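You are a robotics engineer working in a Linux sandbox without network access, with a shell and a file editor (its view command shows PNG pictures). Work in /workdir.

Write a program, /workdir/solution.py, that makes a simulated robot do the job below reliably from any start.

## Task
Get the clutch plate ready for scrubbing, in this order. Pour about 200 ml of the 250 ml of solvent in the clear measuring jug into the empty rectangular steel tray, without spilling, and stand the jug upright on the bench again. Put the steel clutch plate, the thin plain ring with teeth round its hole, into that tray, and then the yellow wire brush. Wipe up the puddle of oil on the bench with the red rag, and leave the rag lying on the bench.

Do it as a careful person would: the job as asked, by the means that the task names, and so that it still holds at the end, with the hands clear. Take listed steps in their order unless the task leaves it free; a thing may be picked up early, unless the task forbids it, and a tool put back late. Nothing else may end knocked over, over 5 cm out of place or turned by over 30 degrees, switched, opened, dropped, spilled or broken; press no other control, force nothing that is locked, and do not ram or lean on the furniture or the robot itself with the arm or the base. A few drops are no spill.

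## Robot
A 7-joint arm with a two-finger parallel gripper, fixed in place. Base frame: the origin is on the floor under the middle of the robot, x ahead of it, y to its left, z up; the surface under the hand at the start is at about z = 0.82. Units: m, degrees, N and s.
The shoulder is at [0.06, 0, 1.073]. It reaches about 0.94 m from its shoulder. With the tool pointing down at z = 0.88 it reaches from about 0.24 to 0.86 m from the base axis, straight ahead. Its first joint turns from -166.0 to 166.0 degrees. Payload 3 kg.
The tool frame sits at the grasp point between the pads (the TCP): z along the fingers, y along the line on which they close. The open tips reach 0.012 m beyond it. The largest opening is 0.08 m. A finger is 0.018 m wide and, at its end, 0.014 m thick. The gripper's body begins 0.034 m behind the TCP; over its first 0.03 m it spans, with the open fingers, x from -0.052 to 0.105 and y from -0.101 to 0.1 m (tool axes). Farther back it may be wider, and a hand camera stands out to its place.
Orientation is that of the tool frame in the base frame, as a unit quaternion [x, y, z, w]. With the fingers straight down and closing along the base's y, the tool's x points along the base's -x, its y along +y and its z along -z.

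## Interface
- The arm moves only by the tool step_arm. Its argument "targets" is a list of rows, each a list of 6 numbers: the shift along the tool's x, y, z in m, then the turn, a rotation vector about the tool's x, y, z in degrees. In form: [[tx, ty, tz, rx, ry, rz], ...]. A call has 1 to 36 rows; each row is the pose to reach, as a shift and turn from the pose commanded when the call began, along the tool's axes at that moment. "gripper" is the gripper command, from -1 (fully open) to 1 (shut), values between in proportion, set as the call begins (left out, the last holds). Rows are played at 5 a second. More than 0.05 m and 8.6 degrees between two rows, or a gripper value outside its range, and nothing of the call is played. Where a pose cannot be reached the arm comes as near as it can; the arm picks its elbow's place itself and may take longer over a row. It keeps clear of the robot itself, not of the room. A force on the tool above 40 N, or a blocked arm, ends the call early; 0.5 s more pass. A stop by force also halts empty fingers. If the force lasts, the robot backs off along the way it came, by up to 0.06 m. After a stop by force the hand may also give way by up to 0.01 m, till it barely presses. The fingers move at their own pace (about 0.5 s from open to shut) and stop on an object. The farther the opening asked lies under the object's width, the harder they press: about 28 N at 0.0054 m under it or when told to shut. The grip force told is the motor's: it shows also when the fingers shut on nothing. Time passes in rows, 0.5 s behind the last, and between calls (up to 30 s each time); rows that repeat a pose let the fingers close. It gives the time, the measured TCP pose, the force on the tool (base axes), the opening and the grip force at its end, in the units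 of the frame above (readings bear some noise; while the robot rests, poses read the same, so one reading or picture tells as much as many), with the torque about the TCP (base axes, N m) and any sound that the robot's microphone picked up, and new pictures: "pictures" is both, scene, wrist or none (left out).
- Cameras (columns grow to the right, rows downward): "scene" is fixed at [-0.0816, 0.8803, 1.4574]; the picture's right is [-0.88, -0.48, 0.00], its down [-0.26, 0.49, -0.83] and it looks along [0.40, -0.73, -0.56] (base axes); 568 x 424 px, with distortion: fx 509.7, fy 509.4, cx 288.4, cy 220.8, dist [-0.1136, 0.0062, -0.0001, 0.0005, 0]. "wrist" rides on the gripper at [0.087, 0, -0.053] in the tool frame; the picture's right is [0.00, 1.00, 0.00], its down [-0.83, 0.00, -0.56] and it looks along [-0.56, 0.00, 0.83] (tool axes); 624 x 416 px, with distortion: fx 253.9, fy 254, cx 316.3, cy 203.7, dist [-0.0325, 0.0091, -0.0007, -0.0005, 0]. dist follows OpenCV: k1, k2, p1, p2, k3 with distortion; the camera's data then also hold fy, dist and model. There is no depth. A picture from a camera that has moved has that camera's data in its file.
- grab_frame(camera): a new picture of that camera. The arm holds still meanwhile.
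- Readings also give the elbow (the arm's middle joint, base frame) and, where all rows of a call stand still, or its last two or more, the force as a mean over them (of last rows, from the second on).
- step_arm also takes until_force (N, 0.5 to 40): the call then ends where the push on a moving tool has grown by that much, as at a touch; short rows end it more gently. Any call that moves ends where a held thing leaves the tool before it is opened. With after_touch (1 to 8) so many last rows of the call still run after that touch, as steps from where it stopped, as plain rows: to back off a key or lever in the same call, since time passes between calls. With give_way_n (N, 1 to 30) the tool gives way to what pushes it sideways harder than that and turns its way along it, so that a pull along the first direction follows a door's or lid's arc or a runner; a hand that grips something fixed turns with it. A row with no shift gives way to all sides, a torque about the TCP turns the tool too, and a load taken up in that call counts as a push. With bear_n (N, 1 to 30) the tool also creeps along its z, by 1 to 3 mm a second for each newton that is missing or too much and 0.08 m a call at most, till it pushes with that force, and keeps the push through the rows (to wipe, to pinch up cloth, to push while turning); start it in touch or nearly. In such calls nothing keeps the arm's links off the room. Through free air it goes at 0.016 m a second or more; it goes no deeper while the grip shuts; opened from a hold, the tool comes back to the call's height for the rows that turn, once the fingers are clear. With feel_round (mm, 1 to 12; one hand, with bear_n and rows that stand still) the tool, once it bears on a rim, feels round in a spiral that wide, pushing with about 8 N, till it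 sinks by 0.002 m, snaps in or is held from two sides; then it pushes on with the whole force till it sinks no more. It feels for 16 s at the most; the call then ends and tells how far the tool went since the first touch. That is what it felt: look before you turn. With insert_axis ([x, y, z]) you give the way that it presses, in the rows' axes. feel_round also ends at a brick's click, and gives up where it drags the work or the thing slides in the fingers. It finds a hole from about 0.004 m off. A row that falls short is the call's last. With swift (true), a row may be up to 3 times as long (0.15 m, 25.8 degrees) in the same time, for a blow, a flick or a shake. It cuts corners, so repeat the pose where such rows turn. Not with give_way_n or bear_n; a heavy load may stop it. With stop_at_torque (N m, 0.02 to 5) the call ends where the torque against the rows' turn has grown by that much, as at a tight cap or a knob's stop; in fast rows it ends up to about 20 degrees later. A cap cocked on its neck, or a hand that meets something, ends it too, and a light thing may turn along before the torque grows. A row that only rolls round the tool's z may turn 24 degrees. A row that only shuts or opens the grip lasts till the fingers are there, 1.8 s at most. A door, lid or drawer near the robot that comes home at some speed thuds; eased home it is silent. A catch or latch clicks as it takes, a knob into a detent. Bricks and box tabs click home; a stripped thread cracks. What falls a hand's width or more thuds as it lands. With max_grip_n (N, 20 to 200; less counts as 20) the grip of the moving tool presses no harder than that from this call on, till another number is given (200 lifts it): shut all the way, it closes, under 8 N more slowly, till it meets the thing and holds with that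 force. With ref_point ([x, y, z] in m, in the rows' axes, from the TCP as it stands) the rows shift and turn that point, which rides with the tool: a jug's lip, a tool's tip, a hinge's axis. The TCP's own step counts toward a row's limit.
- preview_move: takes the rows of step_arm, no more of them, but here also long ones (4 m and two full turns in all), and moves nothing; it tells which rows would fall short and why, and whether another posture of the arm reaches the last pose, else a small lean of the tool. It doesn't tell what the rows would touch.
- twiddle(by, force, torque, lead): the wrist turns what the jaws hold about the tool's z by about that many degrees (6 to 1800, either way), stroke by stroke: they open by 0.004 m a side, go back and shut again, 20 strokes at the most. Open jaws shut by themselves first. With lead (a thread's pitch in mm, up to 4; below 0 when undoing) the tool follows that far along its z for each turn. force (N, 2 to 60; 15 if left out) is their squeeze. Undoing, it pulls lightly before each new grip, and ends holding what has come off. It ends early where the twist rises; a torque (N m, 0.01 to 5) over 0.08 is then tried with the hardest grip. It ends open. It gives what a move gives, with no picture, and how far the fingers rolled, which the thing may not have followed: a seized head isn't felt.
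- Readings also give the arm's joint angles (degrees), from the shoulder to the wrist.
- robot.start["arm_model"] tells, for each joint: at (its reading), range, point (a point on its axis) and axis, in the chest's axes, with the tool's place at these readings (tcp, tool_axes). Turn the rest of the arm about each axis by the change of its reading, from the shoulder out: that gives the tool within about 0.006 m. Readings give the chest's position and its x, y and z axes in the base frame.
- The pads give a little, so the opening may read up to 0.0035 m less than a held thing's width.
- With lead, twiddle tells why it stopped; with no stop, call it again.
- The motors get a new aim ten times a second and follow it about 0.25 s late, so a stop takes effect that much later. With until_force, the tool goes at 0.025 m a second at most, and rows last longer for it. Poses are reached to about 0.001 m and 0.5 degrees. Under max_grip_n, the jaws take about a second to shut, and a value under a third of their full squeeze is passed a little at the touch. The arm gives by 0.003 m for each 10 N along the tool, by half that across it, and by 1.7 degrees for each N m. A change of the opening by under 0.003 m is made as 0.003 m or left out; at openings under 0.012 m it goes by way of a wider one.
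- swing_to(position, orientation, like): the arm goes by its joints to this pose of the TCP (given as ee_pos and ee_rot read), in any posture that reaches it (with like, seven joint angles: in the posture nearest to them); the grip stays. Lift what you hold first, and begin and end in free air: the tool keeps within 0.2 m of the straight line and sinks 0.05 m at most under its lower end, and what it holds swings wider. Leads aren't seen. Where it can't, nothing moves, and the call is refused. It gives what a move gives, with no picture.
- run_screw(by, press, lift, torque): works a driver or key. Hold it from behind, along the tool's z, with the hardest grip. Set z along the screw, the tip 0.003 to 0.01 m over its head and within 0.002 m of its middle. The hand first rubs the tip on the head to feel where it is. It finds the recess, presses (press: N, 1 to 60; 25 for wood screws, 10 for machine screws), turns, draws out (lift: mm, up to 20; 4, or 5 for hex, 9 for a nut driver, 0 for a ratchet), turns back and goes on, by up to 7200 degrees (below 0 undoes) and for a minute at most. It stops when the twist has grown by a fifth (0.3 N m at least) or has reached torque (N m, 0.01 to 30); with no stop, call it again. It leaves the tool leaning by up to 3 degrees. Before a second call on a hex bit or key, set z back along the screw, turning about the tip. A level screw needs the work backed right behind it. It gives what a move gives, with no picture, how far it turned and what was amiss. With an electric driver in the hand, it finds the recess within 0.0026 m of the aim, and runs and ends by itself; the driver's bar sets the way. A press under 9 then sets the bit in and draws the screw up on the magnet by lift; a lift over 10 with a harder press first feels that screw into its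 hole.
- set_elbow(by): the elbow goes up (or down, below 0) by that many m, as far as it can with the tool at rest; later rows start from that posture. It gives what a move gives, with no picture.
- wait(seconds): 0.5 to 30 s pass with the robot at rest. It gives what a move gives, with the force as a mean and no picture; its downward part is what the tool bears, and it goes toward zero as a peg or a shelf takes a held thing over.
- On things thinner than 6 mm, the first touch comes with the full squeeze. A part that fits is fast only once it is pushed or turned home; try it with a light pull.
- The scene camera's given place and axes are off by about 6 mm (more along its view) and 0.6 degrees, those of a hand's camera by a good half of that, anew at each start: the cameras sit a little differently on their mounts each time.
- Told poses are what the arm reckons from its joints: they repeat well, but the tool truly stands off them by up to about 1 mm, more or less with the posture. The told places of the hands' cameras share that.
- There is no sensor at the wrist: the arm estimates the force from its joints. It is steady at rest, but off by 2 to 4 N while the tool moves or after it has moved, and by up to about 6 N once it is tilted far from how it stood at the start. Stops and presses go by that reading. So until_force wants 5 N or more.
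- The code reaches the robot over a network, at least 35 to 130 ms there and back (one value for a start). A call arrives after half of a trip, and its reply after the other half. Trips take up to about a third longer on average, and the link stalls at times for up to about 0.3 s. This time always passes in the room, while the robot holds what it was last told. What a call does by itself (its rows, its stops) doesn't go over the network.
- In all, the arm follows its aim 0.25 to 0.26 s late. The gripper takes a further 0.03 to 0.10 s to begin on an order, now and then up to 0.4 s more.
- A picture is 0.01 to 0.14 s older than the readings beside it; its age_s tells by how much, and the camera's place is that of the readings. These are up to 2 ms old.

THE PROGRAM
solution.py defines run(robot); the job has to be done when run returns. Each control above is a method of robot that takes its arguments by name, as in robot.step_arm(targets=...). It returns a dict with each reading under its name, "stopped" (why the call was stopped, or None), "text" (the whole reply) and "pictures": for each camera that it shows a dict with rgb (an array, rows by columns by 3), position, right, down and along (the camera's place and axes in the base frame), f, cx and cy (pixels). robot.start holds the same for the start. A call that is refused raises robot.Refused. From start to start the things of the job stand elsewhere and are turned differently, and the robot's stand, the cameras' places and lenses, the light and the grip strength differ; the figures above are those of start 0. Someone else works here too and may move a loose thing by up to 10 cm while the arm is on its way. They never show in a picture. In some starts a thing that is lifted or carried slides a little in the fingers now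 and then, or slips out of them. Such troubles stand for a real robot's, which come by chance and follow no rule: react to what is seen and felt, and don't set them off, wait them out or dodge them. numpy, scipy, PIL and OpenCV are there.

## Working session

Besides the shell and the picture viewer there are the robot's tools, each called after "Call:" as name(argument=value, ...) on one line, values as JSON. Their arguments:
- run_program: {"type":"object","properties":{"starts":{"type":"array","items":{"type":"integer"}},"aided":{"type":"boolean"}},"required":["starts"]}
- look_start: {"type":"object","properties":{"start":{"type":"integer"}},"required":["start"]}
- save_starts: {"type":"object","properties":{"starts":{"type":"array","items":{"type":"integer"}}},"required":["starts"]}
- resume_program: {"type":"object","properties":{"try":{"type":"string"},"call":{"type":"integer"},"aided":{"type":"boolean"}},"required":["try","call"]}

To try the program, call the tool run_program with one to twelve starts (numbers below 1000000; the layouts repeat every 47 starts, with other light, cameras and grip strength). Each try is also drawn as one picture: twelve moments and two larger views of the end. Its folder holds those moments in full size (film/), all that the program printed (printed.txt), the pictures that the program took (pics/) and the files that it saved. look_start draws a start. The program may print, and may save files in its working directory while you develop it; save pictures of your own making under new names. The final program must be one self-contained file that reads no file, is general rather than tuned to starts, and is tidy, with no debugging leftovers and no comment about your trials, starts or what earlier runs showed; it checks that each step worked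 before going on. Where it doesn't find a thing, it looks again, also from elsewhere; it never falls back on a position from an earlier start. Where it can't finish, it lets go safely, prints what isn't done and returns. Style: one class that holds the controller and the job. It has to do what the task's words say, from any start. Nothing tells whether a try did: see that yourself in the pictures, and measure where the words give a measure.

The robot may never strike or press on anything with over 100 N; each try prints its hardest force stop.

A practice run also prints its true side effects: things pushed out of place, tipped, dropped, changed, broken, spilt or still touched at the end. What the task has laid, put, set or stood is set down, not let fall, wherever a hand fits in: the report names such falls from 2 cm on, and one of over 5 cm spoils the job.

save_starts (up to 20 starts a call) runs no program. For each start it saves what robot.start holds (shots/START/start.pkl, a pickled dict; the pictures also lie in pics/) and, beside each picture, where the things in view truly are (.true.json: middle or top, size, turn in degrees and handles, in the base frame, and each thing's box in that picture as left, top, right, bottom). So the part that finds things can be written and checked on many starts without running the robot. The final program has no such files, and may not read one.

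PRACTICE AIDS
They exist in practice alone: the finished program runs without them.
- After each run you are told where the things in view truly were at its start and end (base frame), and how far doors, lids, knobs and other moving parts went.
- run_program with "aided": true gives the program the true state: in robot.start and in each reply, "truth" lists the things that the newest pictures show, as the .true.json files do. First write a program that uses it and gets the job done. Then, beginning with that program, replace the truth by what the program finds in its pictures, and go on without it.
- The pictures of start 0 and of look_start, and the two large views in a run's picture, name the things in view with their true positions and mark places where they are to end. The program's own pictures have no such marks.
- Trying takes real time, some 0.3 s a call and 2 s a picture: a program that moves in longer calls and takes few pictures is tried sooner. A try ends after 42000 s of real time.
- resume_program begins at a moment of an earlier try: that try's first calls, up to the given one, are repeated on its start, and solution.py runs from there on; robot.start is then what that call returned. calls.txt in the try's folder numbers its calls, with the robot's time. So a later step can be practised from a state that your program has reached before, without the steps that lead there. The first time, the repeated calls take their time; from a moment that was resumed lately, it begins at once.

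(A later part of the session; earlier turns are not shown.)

```bash
cd /workdir && cat src/a_head.py src/b_vision.py
```

```text
"""Gets a clutch plate ready for scrubbing: pours the solvent, fills the tray, wipes up the oil.

Everything is found with the wrist camera.  Lengths are in m, angles in degrees, places in the
base frame, and a pose is a pair (position, rotation matrix).
"""
from contextlib import suppress
from functools import partial
from itertools import combinations, islice, product
from types import SimpleNamespace

import cv2
import numpy as np
from scipy.optimize import least_squares
from scipy.spatial.transform import Rotation

BENCH = 0.82                                # height of the bench top
UP = np.array([0.0, 0.0, 1.0])
DOWN = np.diag([-1.0, 1.0, -1.0])           # fingers down, closing along y
SHOULDER = np.array([0.06, 0.0, 0.0])       # foot of the first joint's axis
CAMERA = np.array([0.087, 0.0, -0.053])     # wrist camera in the tool frame
CAMERA_DIP = 56.0                           # its line of sight under the horizon, fingers down

# The jug's frame lies under its middle, with x toward the spout.
JUG_HEIGHT, JUG_RIM, JUG_FOOT, JUG_LIP = 0.145, 0.0585, 0.048, 0.071
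JUG_GRIP = np.array([-0.093, 0.0, 0.119])   # on the upright bar of the handle
FILL, PORTION, TOLERANCE = 250.0, 200.0, 22.0       # ml
CARRY_TILT = 38.0                           # well short of where the full jug begins to pour
TRAY_HALF, TRAY_CORNER, TRAY_HEIGHT, TRAY_FLOOR = np.array([0.117, 0.0825]), 0.04, 0.055, 0.004
PLATE_RADIUS, PLATE_HOLE = 0.054, 0.026
BRUSH_LENGTH, BRUSH_BACK = 0.19, 0.015
HANDLE_WIDTHS, RAG_WIDTHS = (0.016, 0.028), (0.0007, 0.03)


# ---------------------------------------------------------------- geometry

def unit(vector):
    return np.asarray(vector, float) / np.linalg.norm(vector)


def turn(axis, angle):
    """Rotation matrix (or a stack of them) about the named axis."""
    angles = np.asarray(angle, float)[..., None]
    return Rotation.from_rotvec(angles * np.eye(3)["xyz".index(axis)], degrees=True).as_matrix()


def heading(vector):
    return np.degrees(np.arctan2(vector[1], vector[0]))


def bearing(place):
    """Direction in which the arm has to point to reach a place."""
    return heading(place - SHOULDER)


def radius_of(place):
    """How far out the arm has to stretch to reach a place (or each of many)."""
    return np.linalg.norm((place - SHOULDER)[..., :2], axis=-1)


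def on_bench(place, height=0.0):
    return np.array([place[0], place[1], BENCH + height])


def raised(pose, by):
    return pose[0] + by * UP, pose[1]


def placed(points, pose):
    return points @ pose[1].T + pose[0]


def hold_of(tool, thing):
    """A thing's frame in the tool's."""
    return tool[1].T @ (thing[0] - tool[0]), tool[1].T @ thing[1]


def tool_for(thing, hold):
    """The tool pose that puts a held thing at a pose."""
    rotation = thing[1] @ hold[1].T
    return thing[0] - rotation @ hold[0], rotation


def lattice(*axes):
    """All combinations of the given values, one to a row."""
    return np.stack(np.meshgrid(*axes, indexing="ij"), -1).reshape(-1, len(axes))


def arc(radius, height=0.0, first=-180.0, last=180.0, count=72):
    angles = np.radians(np.linspace(first, last, count))
    return np.stack([radius * np.cos(angles), radius * np.sin(angles), height + 0 * angles], -1)


def outline(*curves):
    """Points along polylines, each with a second point a hair farther along."""
    points = np.vstack(curves)
    ahead = np.vstack([np.gradient(curve, axis=0) for curve in curves])
    return np.stack([points, points + 1e-4 * ahead / np.linalg.norm(ahead, axis=1)[:, None]])


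def tray_edge(inset=0.0):
    half, corner = TRAY_HALF - TRAY_CORNER, TRAY_CORNER - inset
    quarters = [arc(corner, TRAY_HEIGHT, 90 * k, 90 * k + 90, 9) + [half[0] * sx, half[1] * sy, 0]
                for k, (sx, sy) in enumerate([(1, 1), (-1, 1), (-1, -1), (1, -1)])]
    sides = [np.linspace(quarters[k][-1], quarters[(k + 1) % 4][0], 16)[1:-1] for k in range(4)]
    return np.vstack([part for pair in zip(quarters, sides) for part in pair])


def jug_rim(first=-180.0, last=180.0, count=90):
    spout = np.exp(-(np.linspace(first, last, count) / 21.0) ** 2)
    return arc(JUG_RIM + (JUG_LIP - JUG_RIM) * spout, JUG_HEIGHT, first, last, count)


def jug_bore(height):
    return 0.0465 + 0.081 * height


def jug_level(amount):
    """The height at which so many ml stand in the upright jug."""
    return 0.0045 + amount / 7550


def jug_tilt(amount):
    """The tilt at which the jug keeps so many ml and no more."""
    return 82.6 - amount / 11


HANDLE_TOP = [np.linspace([-0.064, y, 0.133], [-0.092, y, 0.133], 12) for y in (-0.011, 0.011)]
HANDLE_BAR = [np.linspace([-0.096, y, 0.12], [-0.096, y, 0.04], 16) for y in (-0.011, 0.011)]
HANDLE_TIP = arc(0.011, 0, 90, 270, 24)[:, ::-1] + [-0.096, 0, 0.039]
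JUG_IN_HAND = outline(HANDLE_TIP, arc(JUG_FOOT, 0.001, 105, 255, 48), *[side[6::2] for side in HANDLE_BAR])

JUG_POINTS = np.vstack([jug_rim(count=25), arc(JUG_FOOT, count=25), arc(0.054, 0.07, count=25), HANDLE_BAR[0]])
PLATE_POINTS = np.vstack([arc(PLATE_RADIUS, count=25), arc(PLATE_HOLE, count=13)])
BRUSH_POINTS = lattice(np.linspace(-0.095, 0.095, 15), [-0.008, 0.008], [0.0])


# ---------------------------------------------------------------- pictures

def make_view(picture, camera, opening):
    """A wrist picture with its camera's pose, its colours relative to the wood, and its edge tensor."""
    logs = np.log(cv2.GaussianBlur(picture["rgb"].astype(np.float32), (0, 0), 0.7) + 6)
    tint = np.dstack([logs[..., 0] - logs[..., 1], logs[..., 1] - logs[..., 2], logs.mean(2)])
    wood = np.all((tint > [0.06, 0.12, 4.0]) & (tint < [0.5, 0.6, 5.5]), -1)
    tint -= np.median(tint[wood] if wood.sum() > 500 else tint.reshape(-1, 3), 0)
    gx, gy = cv2.Scharr(tint, -1, 1, 0), cv2.Scharr(tint, -1, 0, 1)
    grain = np.median(np.hypot(gx, gy), (0, 1)) + 1e-3
    gx, gy = gx / grain, gy / grain
    tensor = np.dstack([(gx * gx - gy * gy).sum(2), 2 * (gx * gy).sum(2)])
    told = camera[0], camera[1].T
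    return SimpleNamespace(
        tint=tint, edges=cv2.GaussianBlur(tensor, (0, 0), 0.9), told=told, origin=told[0],
        axes=told[1], focal=np.array([picture["f"], picture.get("fy", picture["f"])]),
        centre=np.array([picture["cx"], picture["cy"]]), dist=picture.get("dist", [0.0] * 5),
        gap=1150 * opening - 3)


def remount(view, mount):
    """Corrects the told place of the camera by a shift and a turn along its own axes."""
    view.origin = view.told[0] + mount[:3] @ view.told[1]
    view.axes = Rotation.from_rotvec(mount[3:]).as_matrix() @ view.told[1]
    return view


def project(view, points):
    """Pixels of points, and whether they are in the picture and not behind the fingers."""
    local = (points - view.origin) @ view.axes.T
    depth = np.maximum(local[..., 2], 1e-3)
    x, y = np.clip(local[..., 0] / depth, -2, 2), np.clip(local[..., 1] / depth, -2, 2)
    k1, k2, p1, p2, k3 = view.dist
    r2 = x * x + y * y
    gain = 1 + r2 * (k1 + r2 * (k2 + r2 * k3))
    u = (x * gain + 2 * p1 * x * y + p2 * (r2 + 2 * x * x)) * view.focal[0] + view.centre[0]
    v = (y * gain + p1 * (r2 + 2 * y * y) + 2 * p2 * x * y) * view.focal[1] + view.centre[1]
    rows, columns = view.tint.shape[:2]
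    aside = abs(u - columns / 2)
    hand = (v > 255) & (aside > view.gap) & (aside < view.gap + 70 + 0.9 * (v - 255)) | (v > rows - 35)
    seen = (depth > 0.03) & (u > 2) & (u < columns - 3) & (v > 2) & ~hand
    return np.stack([u, v], -1), seen


def sample(image, pixels):
    return cv2.remap(image, pixels.astype(np.float32), None, cv2.INTER_LINEAR)


def flat_grid(centre, half, step, height):
    ticks = np.arange(-half, half + step / 2, step)
    x, y = np.meshgrid(centre[0] + ticks, centre[1] + ticks)
    return np.dstack([x, y, np.full_like(x, BENCH + height)])


def chart(views, centre, half, height=0.0, step=0.0025):
    """Map of the colours in a level plane: the median of the views that see each cell."""
    grid = flat_grid(centre, half, step, height)
    layers = []
    for view in views:
        pixels, seen = project(view, grid)
        seen &= np.linalg.norm(grid - view.origin, axis=-1) < 1.1
        layers.append(np.where(seen[..., None], sample(view.tint, pixels), np.inf))
    layers = np.sort(layers, 0)
    count = np.isfinite(layers).sum(0, keepdims=True)
    middle = [np.take_along_axis(layers, k, 0)[0] for k in (np.maximum(count - 1, 0) // 2, count // 2)]
    seen = count[0, ..., 0] > 0
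    red, yellow, light = np.where(seen, np.moveaxis(middle[0] + middle[1], -1, 0) / 2, 0)
    return SimpleNamespace(grid=grid, step=step, seen=seen, red=red, yellow=yellow, light=light,
                           grey=-(red + yellow) * (np.maximum(red, yellow) < 0.05))


def calibrate(views):
    """How the camera sits on its mount, from the grain of the bench as several views see it."""
    step, span = 0.0015, np.array([0.004] * 3 + [0.006] * 3)
    grid = flat_grid(np.mean([view.origin for view in views], 0), 0.7, step, 0.0)
    grains, masks, matches = [], [], []
    for view in views:
        pixels, seen = project(remount(view, np.zeros(6)), grid)
        tint = sample(view.tint, pixels)
        fine = cv2.GaussianBlur(tint[..., 2], (0, 0), 0.8) - cv2.GaussianBlur(tint[..., 2], (0, 0), 6)
        grains.append(np.clip(128 + 700 * fine, 0, 255).astype(np.uint8))
        warm = cv2.GaussianBlur(tint[..., 0] + tint[..., 1], (0, 0), 2) > -0.2
        near = np.linalg.norm(grid - view.origin, axis=-1) < 0.8
        masks.append(cv2.erode((seen & warm & near).astype(np.uint8), np.ones((21, 21))))
    for i, j in combinations(range(len(views)), 2):
        here = cv2.goodFeaturesToTrack(grains[i], 120, 0.01, 12, mask=masks[i] & masks[j], blockSize=11)
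        if here is None:
            continue
        there, tracked, _ = cv2.calcOpticalFlowPyrLK(grains[i], grains[j], here, None,
                                                     winSize=(21, 21), maxLevel=2)
        pairs = [(a, b) for a, b, ok in zip(here[:, 0], there[:, 0], tracked[:, 0])
                 if ok and np.linalg.norm(a - b) < 9 and cv2.matchTemplate(
                     cv2.getRectSubPix(grains[i], (21, 21), a.tolist()),
                     cv2.getRectSubPix(grains[j], (21, 21), b.tolist()), cv2.TM_CCOEFF_NORMED) > 0.75]
        if len(pairs) >= 3:
            places = grid[0, 0] + np.insert(np.array(pairs, float) * step, 2, 0, axis=2)
            matches.append([(views[k], (places[:, n] - views[k].origin) @ views[k].axes.T)
                            for n, k in enumerate((i, j))])

    def hit(view, rays):
        rays = rays @ view.axes
        return view.origin[:2] + rays[:, :2] * (BENCH - view.origin[2]) / rays[:, 2:]

    def misfit(x):
        for view in views:
            remount(view, x * span)
        return np.concatenate([x] + [(hit(*a) - hit(*b)).ravel() / 0.0005 for a, b in matches])

    best = least_squares(misfit, np.zeros(6), loss="cauchy", f_scale=1.5).x
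    misfit(best)
    return best * span


def edge_strength(tensor, tangent):
    """How strong the edges are that run along given directions in the picture, 0 to 1."""
    dx, dy = tangent[..., 0], tangent[..., 1]
    across = -(tensor[..., 0] * (dx * dx - dy * dy) + tensor[..., 1] * 2 * dx * dy)
    strength = np.sqrt(np.maximum(across, 0) / (dx * dx + dy * dy + 1e-12))
    return strength / (strength + 3.0)


def edge_support(views, shapes):
    """For each of many placed outlines: how much of it lies on edges of the pictures, 0 to 1."""
    total, count = 0.0, 0.0
    for view in views:
        pixels, seen = project(view, shapes)
        strength = edge_strength(sample(view.edges, pixels[:, 0]), pixels[:, 1] - pixels[:, 0])
        total, count = total + (seen[:, 0] * strength).sum(1), count + seen[:, 0].sum(1)
    return total / np.maximum(count, 0.6 * shapes.shape[2])


def circle_support(views, area, radius, height):
    """For each cell of a chart: by how much a level circle round it fits the edges better than nearby."""
    grid = np.dstack([area.grid[..., :2], np.full(area.seen.shape, BENCH + height)]).astype(np.float32)
    angles = np.radians(np.arange(0, 180, 9, dtype=np.float32))
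    strengths, looks = np.zeros((len(angles), *area.seen.shape), np.float32), 0.0
    for view in views:
        pixels, seen = project(view, grid)
        tensor = sample(view.edges, pixels) * seen[..., None]
        by_y, by_x = np.gradient(pixels.astype(np.float32), axis=(0, 1))
        looks = looks + seen.astype(np.float32)
        for strength, angle in zip(strengths, angles):
            strength += edge_strength(tensor, np.cos(angle) * by_y - np.sin(angle) * by_x)
    total, count = 0.0, 0.0
    for (strength, angle), side in product(zip(strengths, angles), (-1, 1)):
        shift = np.c_[np.eye(2), side * radius / area.step * np.array([np.cos(angle), np.sin(angle)])]
        total = total + cv2.warpAffine(strength, shift, strength.shape[::-1])
        count = count + cv2.warpAffine(looks, shift, strength.shape[::-1])
    support = total / np.maximum(count, 1.5 * len(angles))
    return support - cv2.GaussianBlur(support, (0, 0), 0.01 / area.step)


def best_fit(views, place, guess, spans, steps, rounds=3):
    """Searches round a guess, ever finer, for the values that lay place(values) on the edges."""
    guess, spans, steps = (np.array(v, float) for v in (guess, spans, steps))
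    for _ in range(rounds):
        trials = guess + lattice(*[np.arange(-round(span / step), round(span / step) + 1) * step
                                   for span, step in zip(spans, steps)])
        scores = np.concatenate([edge_support(views, place(part))
                                 for part in np.array_split(trials, 1 + len(trials) // 1000)])
        guess, spans, steps = trials[scores.argmax()], steps * (spans > 0), steps / 3
    return guess, scores.max()


def standing(shape):
    """Places an outline on the bench, for rows of x, y and heading."""
    def place(values):
        feet = np.c_[values[:, :2], np.full(len(values), BENCH)]
        return shape @ turn("z", -values[:, 2])[:, None] + feet[:, None, None]
    return place
```

```bash
cd /workdir && cat src/c_find.py src/d_arm.py
```

```text
# ---------------------------------------------------------------- finding things
# Each finder takes views and a region (the corners of a convex patch of the bench) and gives
# what it found there, or None.

def chart_of(views, region, height=0.0, step=0.0025):
    low, high = region.min(0), region.max(0)
    area = chart(views, (low + high) / 2, (high - low).max() / 2 + 0.15, height, step)
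    corners = np.rint((region - area.grid[0, 0, :2]) / step).astype(np.int32)
    area.inside = cv2.fillConvexPoly(np.zeros(area.seen.shape, np.uint8), corners, 1) > 0
    return area


def region_round(place, radius):
    return np.asarray(place)[:2] + arc(radius, count=17)[:-1, :2]


def cells_near(area, place, radius):
    return np.linalg.norm((area.grid - place)[..., :2], axis=-1) < radius


def morph(mask, operation, size):
    disc = cv2.getStructuringElement(cv2.MORPH_ELLIPSE, (size, size))
    return cv2.morphologyEx(mask.astype(np.uint8), operation, disc) > 0


def patches(area, mask, smallest):
    """The connected patches of a mask whose middle is in the region, the largest first."""
    count, labels, stats, middles = cv2.connectedComponentsWithStats(mask.astype(np.uint8))
    return [labels == k for k in sorted(range(1, count), key=lambda k: -stats[k, 4])
            if stats[k, 4] * area.step ** 2 > smallest
            and area.inside[int(middles[k, 1]), int(middles[k, 0])]]


def room_in(area, mask):
    """For each cell, how far it is from the edge of a mask."""
    return cv2.distanceTransform(np.pad(mask, 1).astype(np.uint8), cv2.DIST_L2, 5)[1:-1, 1:-1] * area.step


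def contrast(area, image, inner, outer):
    """For each cell, the mean under one stencil less that under another; stencils are tests of x and y."""
    ticks = np.arange(-round(0.16 / area.step), round(0.16 / area.step) + 1) * area.step
    inner, outer = (test(*np.meshgrid(ticks, ticks)).astype(np.float32) for test in (inner, outer))
    return cv2.filter2D(image.astype(np.float32), -1, inner / inner.sum() - outer / outer.sum())


def ring(inner, outer):
    return lambda x, y: (np.hypot(x, y) >= inner) & (np.hypot(x, y) <= outer)


def peaks(area, score, count):
    score = np.where(area.inside, score, -1).astype(np.float32)
    cells = np.argwhere((score == cv2.dilate(score, np.ones((15, 15)))) & (score > 0.03))
    return sorted(map(tuple, cells), key=lambda cell: -score[cell])[:count]


def bare_wood(area):
    return (area.seen & (area.grey < 0.2) & (abs(area.red) < 0.13) & (area.yellow < 0.1)
            & (area.light > -0.45))


def oily_wood(area):
    """Oil makes the wood darker and yellower, even as a thin smear."""
    tinge = area.yellow - area.red
    oily = ((tinge > np.maximum(0.04, 0.085 + 0.15 * area.light)) & (tinge < 0.35) & (abs(area.red) < 0.12)
            & (area.light < 0) & (area.light > -1.0))
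    return morph(morph(oily, cv2.MORPH_OPEN, 3), cv2.MORPH_CLOSE, 5)


def find_bench(views):
    area = chart_of(views, region_round([0.45, 0.0], 0.9), step=0.005)
    found = patches(area, morph(bare_wood(area), cv2.MORPH_OPEN, 9), 0.15)
    if found:
        return cv2.convexHull(area.grid[found[0]][:, :2].astype(np.float32))[:, 0].astype(float)


def find_tray(views, region):
    area = chart_of(views, region, 0.04, 0.005)

    def box(yaw, margin):
        c, s = np.cos(np.radians(yaw)), np.sin(np.radians(yaw))
        long, wide = TRAY_HALF + margin
        return lambda x, y: (abs(c * x + s * y) < long) & (abs(c * y - s * x) < wide)

    yaws = np.arange(0, 180, 10)
    scores = np.array([contrast(area, np.clip(area.grey / 0.3, 0, 1), box(yaw, -0.012),
                                lambda x, y, a=box(yaw, 0.03), b=box(yaw, 0.005): a(x, y) & ~b(x, y))
                       for yaw in yaws])
    fits = [best_fit(views, standing(outline(tray_edge())), [*area.grid[cell][:2], yaws[scores.argmax(0)[cell]]],
                     [0.021, 0.021, 14], [0.003, 0.003, 2]) for cell in peaks(area, scores.max(0), 2)]
    fit, support = max(fits, key=lambda f: f[1], default=(None, 0))
    if support > 0.5:
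        return SimpleNamespace(place=on_bench(fit), yaw=fit[2])


def find_plate(views, region, height=0.002):
    """A clear circle of the plate's size: the friction discs have a patterned face, and the hub has no hole."""
    area = chart_of(views, region, height, 0.002)
    solid = np.maximum(contrast(area, area.grey, ring(0, 0.018), ring(0.058, 0.066)), 0)
    score = 2 * (circle_support(views, area, PLATE_RADIUS, height) - solid)
    edge = standing(outline(arc(PLATE_RADIUS, height)))
    beside = standing(outline(*[arc(radius, height) for radius in (0.04, 0.042, 0.062, 0.064)]))
    found = []
    for cell in peaks(area, score, 8):
        fit, support = best_fit(views, edge, [*area.grid[cell][:2], 0], [0.004, 0.004, 0], [0.001, 0.001, 1], 2)
        found.append((score[cell] + support - edge_support(views, beside(fit[None]))[0], fit))
    best, fit = max(found, key=lambda pair: pair[0], default=(0, None))
    if best > (0.9 if len(views) == 1 else 0.75):       # the many views are far ones; a close look follows
        return SimpleNamespace(place=on_bench(fit), yaw=0.0)


def find_brush(views, region, height=BRUSH_BACK):
    area = chart_of(views, region, height - 0.003, 0.0015)
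    yellow = (area.yellow > 0.3) & (abs(area.red) < 0.3) & (area.light > -0.7)
    for patch in patches(area, morph(yellow, cv2.MORPH_CLOSE, 7), 0.0006):
        points = area.grid[patch][:, :2]
        axes = np.linalg.svd(points - points.mean(0), full_matrices=False)[2]
        along, across = axes @ (points - points.mean(0)).T
        if abs(np.ptp(along) - BRUSH_LENGTH) < 0.03 and across.std() < 0.009:
            middle = points.mean(0) + axes[0] * (along.max() + along.min()) / 2
            return SimpleNamespace(place=on_bench(middle), yaw=heading(axes[0]))


def find_rag(views, region):
    """The largest patch of a dull red; red plastic is brighter."""
    area = chart_of(views, region, 0.003, 0.005)
    for patch in patches(area, morph((area.red > 0.3) & (area.yellow < 0.2), cv2.MORPH_CLOSE, 5), 0.005):
        if np.median(area.light[patch]) < -0.4:
            cells = area.grid[patch]
            return SimpleNamespace(place=on_bench(cells.mean(0)), cells=cells, depth=room_in(area, patch)[patch])


def find_puddle(views, region, smallest=0.0008):
    area = chart_of(views, region)
    wood = bare_wood(area)
    for patch in patches(area, oily_wood(area), smallest):
        rim = morph(patch, cv2.MORPH_DILATE, 15) & ~morph(patch, cv2.MORPH_DILATE, 7)
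        if wood[rim].mean() > 0.5:
            cells = area.grid[patch]
            return SimpleNamespace(place=on_bench(cells.mean(0)), cells=cells)


def spot_jug(views, region, amount):
    """The place that looks most like a rim with a disc of liquid under it, and how much so."""
    level = jug_level(amount)
    area = chart_of(views, region, level, 0.002)
    liquid = circle_support(views, area, jug_bore(level), level)
    score = circle_support(views, area, JUG_RIM, JUG_HEIGHT) + 0.5 * cv2.dilate(liquid, np.ones((3, 3)))
    cell = np.unravel_index(np.where(area.inside, score, -1).argmax(), score.shape)
    return on_bench(area.grid[cell]), score[cell]


def find_jug(views, region, amount):
    """The spout and the handle tell how the jug is turned."""
    place, score = spot_jug(views, region, amount)
    fit, _ = best_fit(views, standing(outline(arc(JUG_RIM, JUG_HEIGHT))), [*place[:2], 0],
                      [0.004, 0.004, 0], [0.001, 0.001, 1], 2)
    fit, _ = best_fit(views, standing(outline(jug_rim(-40, 40, 30), *HANDLE_TOP)), fit, [0, 0, 180], [1, 1, 1.5], 1)
    fit, support = best_fit(views, standing(outline(jug_rim(), *HANDLE_TOP)), fit, [0.002, 0.002, 4], [0.001, 0.001, 1])
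    if score > 0.24 and support > 0.35:
        return SimpleNamespace(place=on_bench(fit), yaw=fit[2])


def refit_jug(view, jug, amount):
    """The standing jug once more, seen from behind its handle; None if it has been moved."""
    place, _ = spot_jug([view], region_round(jug.place, 0.13), amount)
    shape = outline(jug_rim(), HANDLE_TIP, *HANDLE_TOP, *HANDLE_BAR, arc(JUG_FOOT, 0.001, 110, 250, 30))
    fit, _ = best_fit([view], standing(shape), [*place[:2], jug.yaw], [0.005, 0.005, 10], [0.001, 0.001, 1])
    if np.linalg.norm(place - jug.place) < 0.012 and abs(fit[2] - jug.yaw) < 9:
        return SimpleNamespace(place=on_bench(fit), yaw=fit[2])


def amount_in_jug(view, jug, least, most):
    """The ml in the standing jug, from where the edge of the liquid lies over the jug's foot."""
    foot = outline(arc(JUG_FOOT, 0.001, 115, 245, 30))
    edge = outline(arc(1.0, 0, -60, 60, 20), arc(1.0, 0, 120, 240, 20))

    def place(values):
        level = jug_level(values[:, 3, None, None, None])
        return np.concatenate([standing(part)(values) for part in (foot, edge * jug_bore(level) + level * UP)], 2)

    return best_fit([view], place, [*jug.place[:2], jug.yaw, (least + most) / 2],
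                    [0.003, 0.003, 0, (most - least) / 2], [0.001, 0.001, 1, 7])[0][3]


def gripped_jug(view, tool, jug):
    """The jug's frame in the tool's, while it still stands on the bench."""
    fit, _ = best_fit([view], standing(JUG_IN_HAND), [*jug.place[:2], jug.yaw], [0.005, 0.005, 6], [0.001, 0.001, 1])
    return hold_of(tool, (on_bench(fit), turn("z", fit[2])))


def sagged_jug(view, tool, hold):
    """The jug's frame in the tool's after it has turned between the pads, and whether it has also slid down."""
    def frames(values):
        swing = turn("y", values[..., 0]) @ turn("z", values[..., 1])
        origin = hold[0] - values[..., 2, None] * hold[1][:, 2]
        return (swing @ origin[..., None])[..., 0], swing @ hold[1]

    def place(values):
        origins, rotations = frames(values)
        return placed(JUG_IN_HAND @ np.swapaxes(rotations, 1, 2)[:, None] + origins[:, None, None], tool)

    turned, support = best_fit([view], place, [20, 0, 0], [30, 3, 0], [0.5, 1, 1])
    if support < 0.3:
        return hold, False
    lowered, _ = best_fit([view], place, turned + [-5, 0, 0.012], [9, 0, 0.018], [0.5, 1, 0.002])
    slid = lowered[2] > 0.0075
    return frames(lowered if slid else turned), slid

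# ---------------------------------------------------------------- the arm and the room it needs

def arm_model(start):
    model, chest, place = start["arm_model"], np.array(start["chest axes"]), np.array(start["chest position"])
    low, high = np.array(model["range"]).T
    axes = np.array(model["axis"]) @ chest
    return SimpleNamespace(at=np.array(model["at"]), low=low, high=high,
                           points=np.array(model["point"]) @ chest + place,
                           axes=axes / np.linalg.norm(axes, axis=1)[:, None],
                           tcp=np.array(model["tcp"]) @ chest + place,
                           tool=Rotation.from_matrix((np.array(model["tool_axes"]) @ chest).T).as_matrix())


def forward(arm, joints):
    """The tool's pose at these joint angles, and how it moves with each of them."""
    rotation, shift, points, axes = np.eye(3), np.zeros(3), [], []
    turns = Rotation.from_rotvec(arm.axes * (joints - arm.at)[:, None], degrees=True).as_matrix()
    for point, axis, own in zip(arm.points, arm.axes, turns):
        points.append(rotation @ point + shift)
        axes.append(rotation @ axis)
        rotation = rotation @ own
        shift = points[-1] - rotation @ point
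    tcp = rotation @ arm.tcp + shift
    return tcp, rotation @ arm.tool, np.c_[np.cross(axes, tcp - np.array(points)), 0.3 * np.array(axes)].T


def twist_of(pose, middle=45.0):
    """How far the hand is turned from pointing away from the robot, within half a turn of middle."""
    return (heading(pose[1][:, 1]) - 90 - bearing(pose[0]) - middle + 180) % 360 - 180 + middle


def postures(arm, pose):
    """Joint angles that reach a pose clear of their limits: elbow up if possible, else swung aside."""
    low, high = arm.low + [4, 4, 4, 30, 4, 4, 8], arm.high - [4, 4, 4, 1.5, 4, 4, 8]
    cramped = abs(twist_of(pose) - 45) > 140 or radius_of(pose[0]) < 0.35
    for swivel in (0, 60, -60) if cramped else (0,):
        joints = np.clip([bearing(pose[0]) - swivel, 10, swivel, 115, 0, 70, -twist_of(pose)], low, high)
        for _ in range(40):
            tcp, tool, jacobian = forward(arm, joints)
            error = np.r_[pose[0] - tcp, 0.3 * Rotation.from_matrix(pose[1] @ tool.T).as_rotvec()]
            share, free = (2 * joints - low - high) / (high - low), np.ones(7)
            comfort = -0.2 * share ** 5 * [1, 1, 1, 0.2, 1, 1, 1] - 0.2 * share * [0, 0, 1, 0, 0, 0, 0]
            for _ in range(2):
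                inverse = (jacobian * free).T @ np.linalg.inv(jacobian * free @ jacobian.T + 1e-4 * np.eye(6))
                change = inverse @ error + (np.eye(7) - inverse @ jacobian) @ (comfort * free)
                free = free * ((abs(share) < 0.9999) | (share * change < 0))
            joints = np.clip(joints + np.degrees(change) / max(1, abs(change).max() / 0.3), low, high)
            if abs(change).max() < 0.004:
                break
        if np.linalg.norm(error) < 0.0015:
            yield joints


def fingers_down(yaw, outward=0.0, place=None):
    """Tool rotation with the camera behind (seen along yaw), the fingertips leaning away from the robot."""
    away = turn("z", bearing(place)) if outward else np.eye(3)
    return away @ turn("y", -outward) @ away.T @ turn("z", yaw) @ DOWN


def camera_pose(place, distance, yaw, dip):
    """Tool pose from which the camera looks at a place, along yaw and down by dip."""
    rotation = turn("z", yaw) @ turn("y", dip - CAMERA_DIP) @ DOWN
    return place - distance * (turn("z", yaw) @ turn("y", dip))[:, 0] - rotation @ CAMERA, rotation


def hand_points(opening):
    body = lattice(np.linspace(-0.052, 0.105, 10), np.linspace(-0.101, 0.101, 12), [-0.034, -0.12])
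    fingers = [[x, side * (opening / 2 + out), z] for x, side in product((-0.009, 0.009), (-1, 1))
               for out, z in ((0.014, 0.0), (0.024, -0.012), (0.036, -0.024))]
    return np.vstack([body, fingers])


def tip_depth(rotation, opening):
    """How far under the TCP the lowest corner of the fingertips is."""
    return abs(rotation[2]) @ [0.009, opening / 2 + 0.014, 0.012]


def beside_tray(points, tray):
    """Distance of points from the tray's outer edge as seen from above, below 0 inside."""
    over = abs((points - tray.place) @ turn("z", tray.yaw)[:, :2]) - (TRAY_HALF - TRAY_CORNER)
    return np.linalg.norm(np.maximum(over, 0), axis=-1) + np.minimum(over.max(-1), 0) - TRAY_CORNER


def pouring_pose(spot, yaw, tilt):
    """The jug with its lip over a spot, as low as the tray's rim lets it be."""
    rotation = turn("z", yaw) @ turn("y", tilt)
    origin = spot - rotation @ [JUG_LIP, 0, JUG_HEIGHT]
    origin[2] = BENCH + TRAY_HEIGHT + 0.02 - (JUG_POINTS @ rotation[2]).min()
    return origin, rotation


def rocking_poses(place, yaw, hold):
    """Poses of the upright hand that rock the sagging jug from the edge of its foot till it stands."""
    level = turn("z", yaw)
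    tilt = np.degrees(np.arcsin(hold[1][2, 0]))
    edge = np.array([np.copysign(JUG_FOOT, tilt), 0, 0])
    arm = -hold[0] @ hold[1] - edge
    return [(place + level @ (edge + turn("y", angle) @ arm), level @ DOWN)
            for angle in np.linspace(tilt, 0, 2 + int(abs(tilt) / 13))]


def blend(start, goal, twists, fractions):
    """Poses between two others: round the shoulder, with the wrist turning between given twists."""
    ends = []
    for (place, rotation), twist in zip((start, goal), twists):
        lean = Rotation.from_matrix(turn("z", -bearing(place) - twist) @ rotation @ DOWN).as_rotvec()
        ends.append([bearing(place), radius_of(place), place[2], twist, *lean])
    return [(SHOULDER + turn("z", angle) @ [radius, 0, height],
             turn("z", angle + twist) @ Rotation.from_rotvec(lean).as_matrix() @ DOWN)
            for angle, radius, height, twist, *lean in np.c_[1 - fractions, fractions] @ np.array(ends)]


def apart(first, second):
    """Distance and angle between two poses."""
    return (np.linalg.norm(first[0] - second[0]),
            np.degrees(Rotation.from_matrix(first[1].T @ second[1]).magnitude()))


def strokes(leg, speed, spin):
    """A stretch as poses for the rows, eased at both ends, in pieces that each fit into one call."""
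    probes = blend(*leg, np.linspace(0, 1, 13))
    length, angle = 12 * np.max([apart(*pair) for pair in zip(probes, probes[1:])], 0)
    count = max(1, np.ceil(8 * max(length / speed, angle / spin)))
    pieces = int(np.ceil(count / 36))
    eased = (1 - np.cos(np.linspace(0, np.pi, 1 + int(np.ceil(count / pieces)))[1:])) / 2
    return [blend(*leg, (piece + eased) / pieces) for piece in range(pieces)]


def aloft(pose):
    """The nearest pose that is high over everything and well within reach."""
    radius = np.clip(radius_of(pose[0]), 0.35, 0.62)
    return SHOULDER + turn("z", bearing(pose[0])) @ [radius, 0, max(pose[0][2], 1.08)], pose[1]
```

```bash
cd /workdir && sed -n 1,330p src/e_job.py
```

```text
# ---------------------------------------------------------------- the controller and the job

class Job:
    """Moves the arm, looks for the things and does the steps of the job, checking each."""

    def __init__(self, robot):
        self.robot, self.state, self.arm = robot, robot.start, arm_model(robot.start)
        picture = robot.start["pictures"]["wrist"]
        axes = np.transpose([picture[name] for name in ("right", "down", "along")])
        self.camera = hold_of(self.pose, (picture["position"], Rotation.from_matrix(axes).as_matrix()))
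        self.mount = np.zeros(6)            # correction of the wrist camera's told place
        self.views, self.surveys = [], 0    # the latest pictures of the whole bench
        self.bench = self.tray = self.jug = None
        self.amount = FILL                  # ml in the jug
        self.stands = []                    # places and headings at which the jug may be set down
        self.load = None                    # points of the held thing, in the tool frame
        self.jug_hold = None                # the jug's frame in the tool's, while it is held

    def run(self):
        steps = [("pour the solvent and stand the jug up", self.pour_solvent),
                 ("put the plate into the tray", self.put_plate_in_tray),
                 ("put the brush into the tray", self.put_brush_in_tray),
                 ("wipe up the oil", self.wipe_oil)]
        for number, (_, step) in enumerate(steps):
            try:
                step()
            except (RuntimeError, self.robot.Refused) as trouble:
                self.let_go()
                print(f"Not done: {'; '.join(name for name, _ in steps[number:])} ({trouble}).")
                return
        self.let_go()
        print("The job is done.")

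    def let_go(self):
        """Sets down whatever is held and takes the hand clear."""
        try:
            if self.jug_hold is not None:
                self.stand_jug(self.stands)
            elif self.load is not None:
                self.lower((on_bench(self.pose[0], 0.012), self.pose[1]))
                self.open(0.06)
            self.travel(aloft(self.pose))
        except (RuntimeError, self.robot.Refused) as trouble:
            print(f"The hand is not clear ({trouble}).")

    # ------------------------------------------------------------ moving

    @property
    def pose(self):
        return np.array(self.state["ee_pos"]), Rotation.from_quat(self.state["ee_rot"]).as_matrix()

    def rows(self, poses):
        shifts = [hold_of(self.pose, pose) for pose in poses]
        return [[*shift.tolist(), *Rotation.from_matrix(rotation).as_rotvec(degrees=True).tolist()]
                for shift, rotation in shifts]

    def legs(self, corners):
        """The stretches from here through the corners, as arguments for blend."""
        start, twist = self.pose, twist_of(self.pose, -self.state["joint angles"][6])
        for goal in corners:
            near = twist_of(goal, twist)
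            twists = twist, near if abs(near - twist) < 20 else twist_of(goal)
            yield start, goal, twists
            start, twist = goal, twists[1]

    def has_posture(self, *poses):
        return all(next(postures(self.arm, pose), None) is not None for pose in poses)

    def in_reach(self, *corners):
        """Whether the arm gets through the corners from the posture that it is in."""
        fractions = np.linspace(0, 1, 1 + min(6, 36 // len(corners)))[1:]
        poses = [pose for leg in self.legs(corners) for pose in blend(*leg, fractions)]
        return "short" not in self.robot.preview_move(targets=self.rows(poses))["text"]

    def move(self, *corners, speed=0.22, spin=38.0, **options):
        """Takes the tool through the corners at these top speeds; tells whether it got there unhindered."""
        calls = [[]]
        for stroke in reversed([stroke for leg in self.legs(corners) for stroke in strokes(leg, speed, spin)]):
            if len(stroke) + len(calls[0]) > 36:
                calls.insert(0, [])
            calls[0] = stroke + calls[0]
        for poses in calls:
            self.state = self.robot.step_arm(targets=self.rows(poses), **options)
            if self.state["stopped"]:
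                return False
        distance, angle = apart(self.pose, corners[-1])
        return distance < 0.012 and angle < 4

    def lower(self, goal, force=6.0):
        """Goes slowly to a pose, or till the tool touches; gives the distance that is left."""
        self.move(goal, speed=0.018, until_force=force)
        return apart(self.pose, goal)[0]

    def clearance(self, pose, opening, load=None):
        """Least height of the hand, and of its load, over the bench, the tray and the standing jug."""
        points = hand_points(opening)
        points = placed(points if load is None else np.vstack([points, load]), pose)
        ground = np.full(len(points), BENCH)
        if self.tray:
            ground += np.interp(beside_tray(points, self.tray), [-0.024, -0.016, 0.005, 0.0051],
                                [0, TRAY_HEIGHT, TRAY_HEIGHT, 0])
        if self.jug and self.jug_hold is None:
            x, y, _ = ((points - self.jug.place) @ turn("z", self.jug.yaw)).T
            ground[(np.hypot(x, y) < 0.085) | (np.hypot(x + 0.085, y) < 0.04)] = BENCH + JUG_HEIGHT
        return (points[:, 2] - ground).min()

    def route(self, goal, margin=0.025):
        """The corners of a low way to a pose: up or down, across above everything, and on to it."""
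        level = min(self.pose[0][2], goal[0][2])
        ends = [raised(pose, level - pose[0][2]) for pose in (self.pose, goal)]
        across = blend(*list(self.legs(ends))[1], np.linspace(0, 1, 25))
        lift = max(0, margin - min(self.clearance(pose, self.state["width"], self.load) for pose in across))
        return [raised(pose, lift) for pose in ends] + [goal]

    def travel(self, goal, *onward, **speeds):
        """Takes a low way to a pose, provided that the onward poses are in reach from there."""
        corners = self.route(goal)
        return self.in_reach(*corners, *onward) and self.move(*corners, **speeds)

    def fly(self, goal, *onward):
        """Takes the empty hand to a pose, changing the arm's posture high above the bench if need be."""
        place, rotation = aloft(goal)
        for joints in postures(self.arm, (goal, *onward)[-1]):
            if abs(joints - self.state["joint angles"])[[0, 2, 4, 6]].max() > 45:
                self.travel(aloft(self.pose))
                with suppress(self.robot.Refused):
                    if self.pose[0][2] > 1.06:
                        self.state = self.robot.swing_to(position=place.tolist(), like=joints.tolist(),
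                                                         orientation=Rotation.from_matrix(rotation).as_quat().tolist())
            if self.travel(goal, *onward):
                return True
        return False

    def open(self, opening):
        self.state = self.robot.step_arm(targets=[[0] * 6] * 3, gripper=1 - opening / 0.04)
        self.load = self.jug_hold = None

    def shut(self, **options):
        self.state = self.robot.step_arm(targets=[[0] * 6] * 5, gripper=1, **options)

    def holds(self, widths):
        return widths[0] < self.state["width"] < widths[1]

    def reachable(self, options, hover):
        """The poses among (cost, pose) pairs that the arm reaches, also from above, cheapest first."""
        return (pose for _, pose in sorted(options, key=lambda option: option[0])
                if self.has_posture(pose, raised(pose, hover)))

    def hover_over(self, options, hover):
        """Takes the empty hand above the cheapest of such poses that it gets to, and gives that pose."""
        return next((pose for pose in islice(self.reachable(options, hover), 12)
                     if self.fly(raised(pose, hover), pose)), None)

    # ------------------------------------------------------------ looking

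    def look(self):
        picture = self.robot.grab_frame(camera="wrist")["pictures"]["wrist"]
        camera = placed(self.camera[0], self.pose), self.pose[1] @ self.camera[1]
        return remount(make_view(picture, camera, self.state["width"]), self.mount)

    def inspect(self, place, side=0, distance=0.3, dip=72):
        """A view of a place, from as near to the wanted direction and distance as the arm gets."""
        for farther, aside, tipped in product((0, 0.12, 0.24), (0, 30, -30), (0, -12, 12, -24)):
            pose = camera_pose(place, distance + farther, bearing(place) + side + aside, dip + tipped)
            if self.clearance(pose, 0.08) > 0.03 and self.fly(pose):
                return self.look()
        raise RuntimeError("no pose to look from")

    def survey(self):
        """Pictures of the whole bench, each time from other places."""
        self.open(0.08)
        angles = np.arange(-50, 71, 30) + (0, 12, -12)[self.surveys % 3]
        self.views = []
        for number, angle in enumerate(sorted(angles, reverse=bool(bearing(self.pose[0]) > 10))):
            radius, height, dip = ((0.33, 1.32, 72), (0.42, 1.29, 62))[(number + self.surveys) % 2]
            if self.fly(camera_pose(SHOULDER + turn("z", angle) @ [radius, 0, height], 0, angle, dip)):
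                self.views.append(self.look())
        if not self.views:
            raise RuntimeError("no pose to look from")
        if not self.surveys:
            self.mount = calibrate(self.views)
        self.surveys += 1
        self.bench = find_bench(self.views)

    def search(self, finder, name):
        """Finds a thing in the latest pictures of the whole bench, or else in new ones."""
        for attempt in range(4):
            if attempt or not self.views:
                self.survey()
            found = self.bench is not None and finder(self.views, self.bench)
            if found:
                return found
        raise RuntimeError(f"the {name} is not to be seen")

    def locate(self, finder, name, near=None):
        """Finds a thing in a close view: near a place, from several sides, or else anywhere."""
        for attempt in range(3):
            if attempt:
                self.survey()
            if attempt or near is None:
                near = self.search(finder, name).place
            for side in (0, 70, -70):
                found = finder([self.inspect(near, side)], region_round(near, 0.17))
                if found:
                    return found
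        raise RuntimeError(f"the {name} is not to be seen")

    def bare_places(self, vacated):
        """Places on the bench and the free room round each; vacated(chart) marks what no longer lies there."""
        area = chart_of(self.views, self.bench, step=0.005)
        room = room_in(area, area.inside & morph(bare_wood(area) | vacated(area), cv2.MORPH_CLOSE, 3))[::4, ::4]
        return area.grid[::4, ::4][room > 0.05], room[room > 0.05]

    # ------------------------------------------------------------ pouring

    def pour_solvent(self):
        """Pours, and reads the level in the jug once it stands again; pours once more if too much is left."""
        self.measure_jug()
        self.tray = self.locate(find_tray, "tray")
        self.stands, rest, pours = self.stands_for_jug(), None, 0
        for _ in range(8):
            view = self.approach_jug()
            if view:
                if rest is None:
                    self.amount = amount_in_jug(view, self.jug, FILL - 50, FILL + 50)
                    rest = (FILL if abs(self.amount - FILL) < 15 else self.amount) - PORTION
                else:
                    self.amount = amount_in_jug(view, self.jug, 25, self.amount + 60)
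                if self.amount < rest + TOLERANCE or pours == 2:
                    self.move(raised(self.pose, 0.08))
                    return
                if self.take_jug() and self.pour(jug_tilt(rest) + pours):
                    pours += 1
                    if self.stand_jug(self.stands):
                        continue
                self.stand_jug([(self.jug.place, self.jug.yaw), *self.stands])
            self.open(0.08)
            self.move(raised(self.pose, max(0, 1.08 - self.pose[0][2])))
            self.measure_jug(self.jug.place)
            self.tray = self.locate(find_tray, "tray", self.tray.place)
        raise RuntimeError("the solvent could not be poured")

    def measure_jug(self, near=None):
        """Finds the jug from three sides; these pictures also refine the camera's place."""
        finder = partial(find_jug, amount=self.amount)
        for attempt in range(3):
            if attempt:
                self.survey()
            if attempt or near is None:
                near = self.search(finder, "jug").place
            views = [self.inspect(on_bench(near, 0.07), side, 0.32, dip) for side, dip in ((0, 80), (90, 62), (-80, 62))]
            self.mount = calibrate(self.views + views)
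            jug = finder(views, region_round(near, 0.17))
            if jug:
                self.jug = jug
                return
        raise RuntimeError("the jug is not to be seen")

    def stands_for_jug(self):
        """Bare places near the jug's own, where it is not in the way of the later steps, each with headings."""
        places, room = self.bare_places(lambda area: cells_near(area, self.jug.place, 0.08))
        cost = np.linalg.norm(places - self.jug.place, axis=1) + 3 * np.maximum(0.1 - room, 0) + (room < 0.075)
        cost += 5 * np.maximum(abs(radius_of(places) - 0.52) - 0.14, 0)
        others = [finder(self.views, self.bench) for finder in (find_plate, find_brush, find_puddle)]
        for thing in filter(None, [self.tray, *others]):
            cost += 5 * np.maximum(0.26 - np.linalg.norm(places - thing.place, axis=1), 0)
        return [(place, bearing(place) + side) for place in [*places[np.argsort(cost)[:3]], self.jug.place]
                for side in (90, 45, 135, 0, -60, 180)]

    def jug_grip(self, rotation=None):
        """The tool pose at the handle of the standing jug; unless told otherwise, leaning as it does now."""
        if rotation is None:
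            rotation = turn("z", self.jug.yaw + 90 - heading(self.pose[1][:, 1])) @ self.pose[1]
        return placed(JUG_GRIP, (self.jug.place, turn("z", self.jug.yaw))), rotation

    def approach_jug(self):
        """Brings the open fingers just above the handle; gives the view from there, or None if the jug is gone."""
        self.open(0.07)
        options = [(abs(lean), self.jug_grip(turn("z", self.jug.yaw) @ turn("y", lean) @ DOWN))
                   for lean in (0, 5, -5, 10, -10)]
        if not self.hover_over(options, 0.1):
            raise RuntimeError("the jug's handle is out of reach")
        for height in (0.045, None):
            view = self.look()
            jug = refit_jug(view, self.jug, self.amount)
            if not jug:
                return None
            self.jug = jug
            if height and not self.move(raised(self.jug_grip(), height)):
                return None
        return view

    def take_jug(self):
        if self.lower(self.jug_grip()) > 0.004:
            return False
        self.shut()
        if not self.holds(HANDLE_WIDTHS):
            return False
        self.jug_hold = gripped_jug(self.look(), self.pose, self.jug)
        self.move(raised(self.pose, 0.08), speed=0.05)
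        return self.check_jug()

    def check_jug(self):
        """Sees how the jug hangs in the fingers; tells whether it is still held where it was gripped."""
        if self.jug_hold is not None and not self.holds(HANDLE_WIDTHS):
            self.jug.place = on_bench(placed(self.jug_hold[0], self.pose))
            self.load = self.jug_hold = None
        if self.jug_hold is None:
            return False
        self.jug_hold, slid = sagged_jug(self.look(), self.pose, self.jug_hold)
        self.load = placed(JUG_POINTS, self.jug_hold)
        return not slid

    def pouring_tool(self, spot, yaw, tilt):
        return tool_for(pouring_pose(spot, yaw, tilt), self.jug_hold)

    def plan_pour(self, last_tilt):
        """A spot over the tray and a direction for the spout that the arm can manage."""
        toward = unit(on_bench(SHOULDER) - self.tray.place)
        for nearer, side in product((0, 0.03), (100, 120, 80, -90, -70, 140, 60, -110, 160, 40, -50, 180)):
            yaw = bearing(self.tray.place) + side
            spot = self.tray.place + nearer * toward - 0.015 * turn("z", yaw)[:, 0]
            poses = [self.pouring_tool(spot, yaw, tilt) for tilt in (CARRY_TILT, 60, last_tilt + 5)]
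            if self.has_posture(*poses) and self.in_reach(*self.route(poses[0]), *poses[1:]):
                return spot, yaw
        raise RuntimeError("the tray is out of reach for pouring")

    def pour(self, last_tilt):
        """Tips the jug over the tray, ever more slowly, up to a tilt; breaks off if it slides or is hindered."""
```

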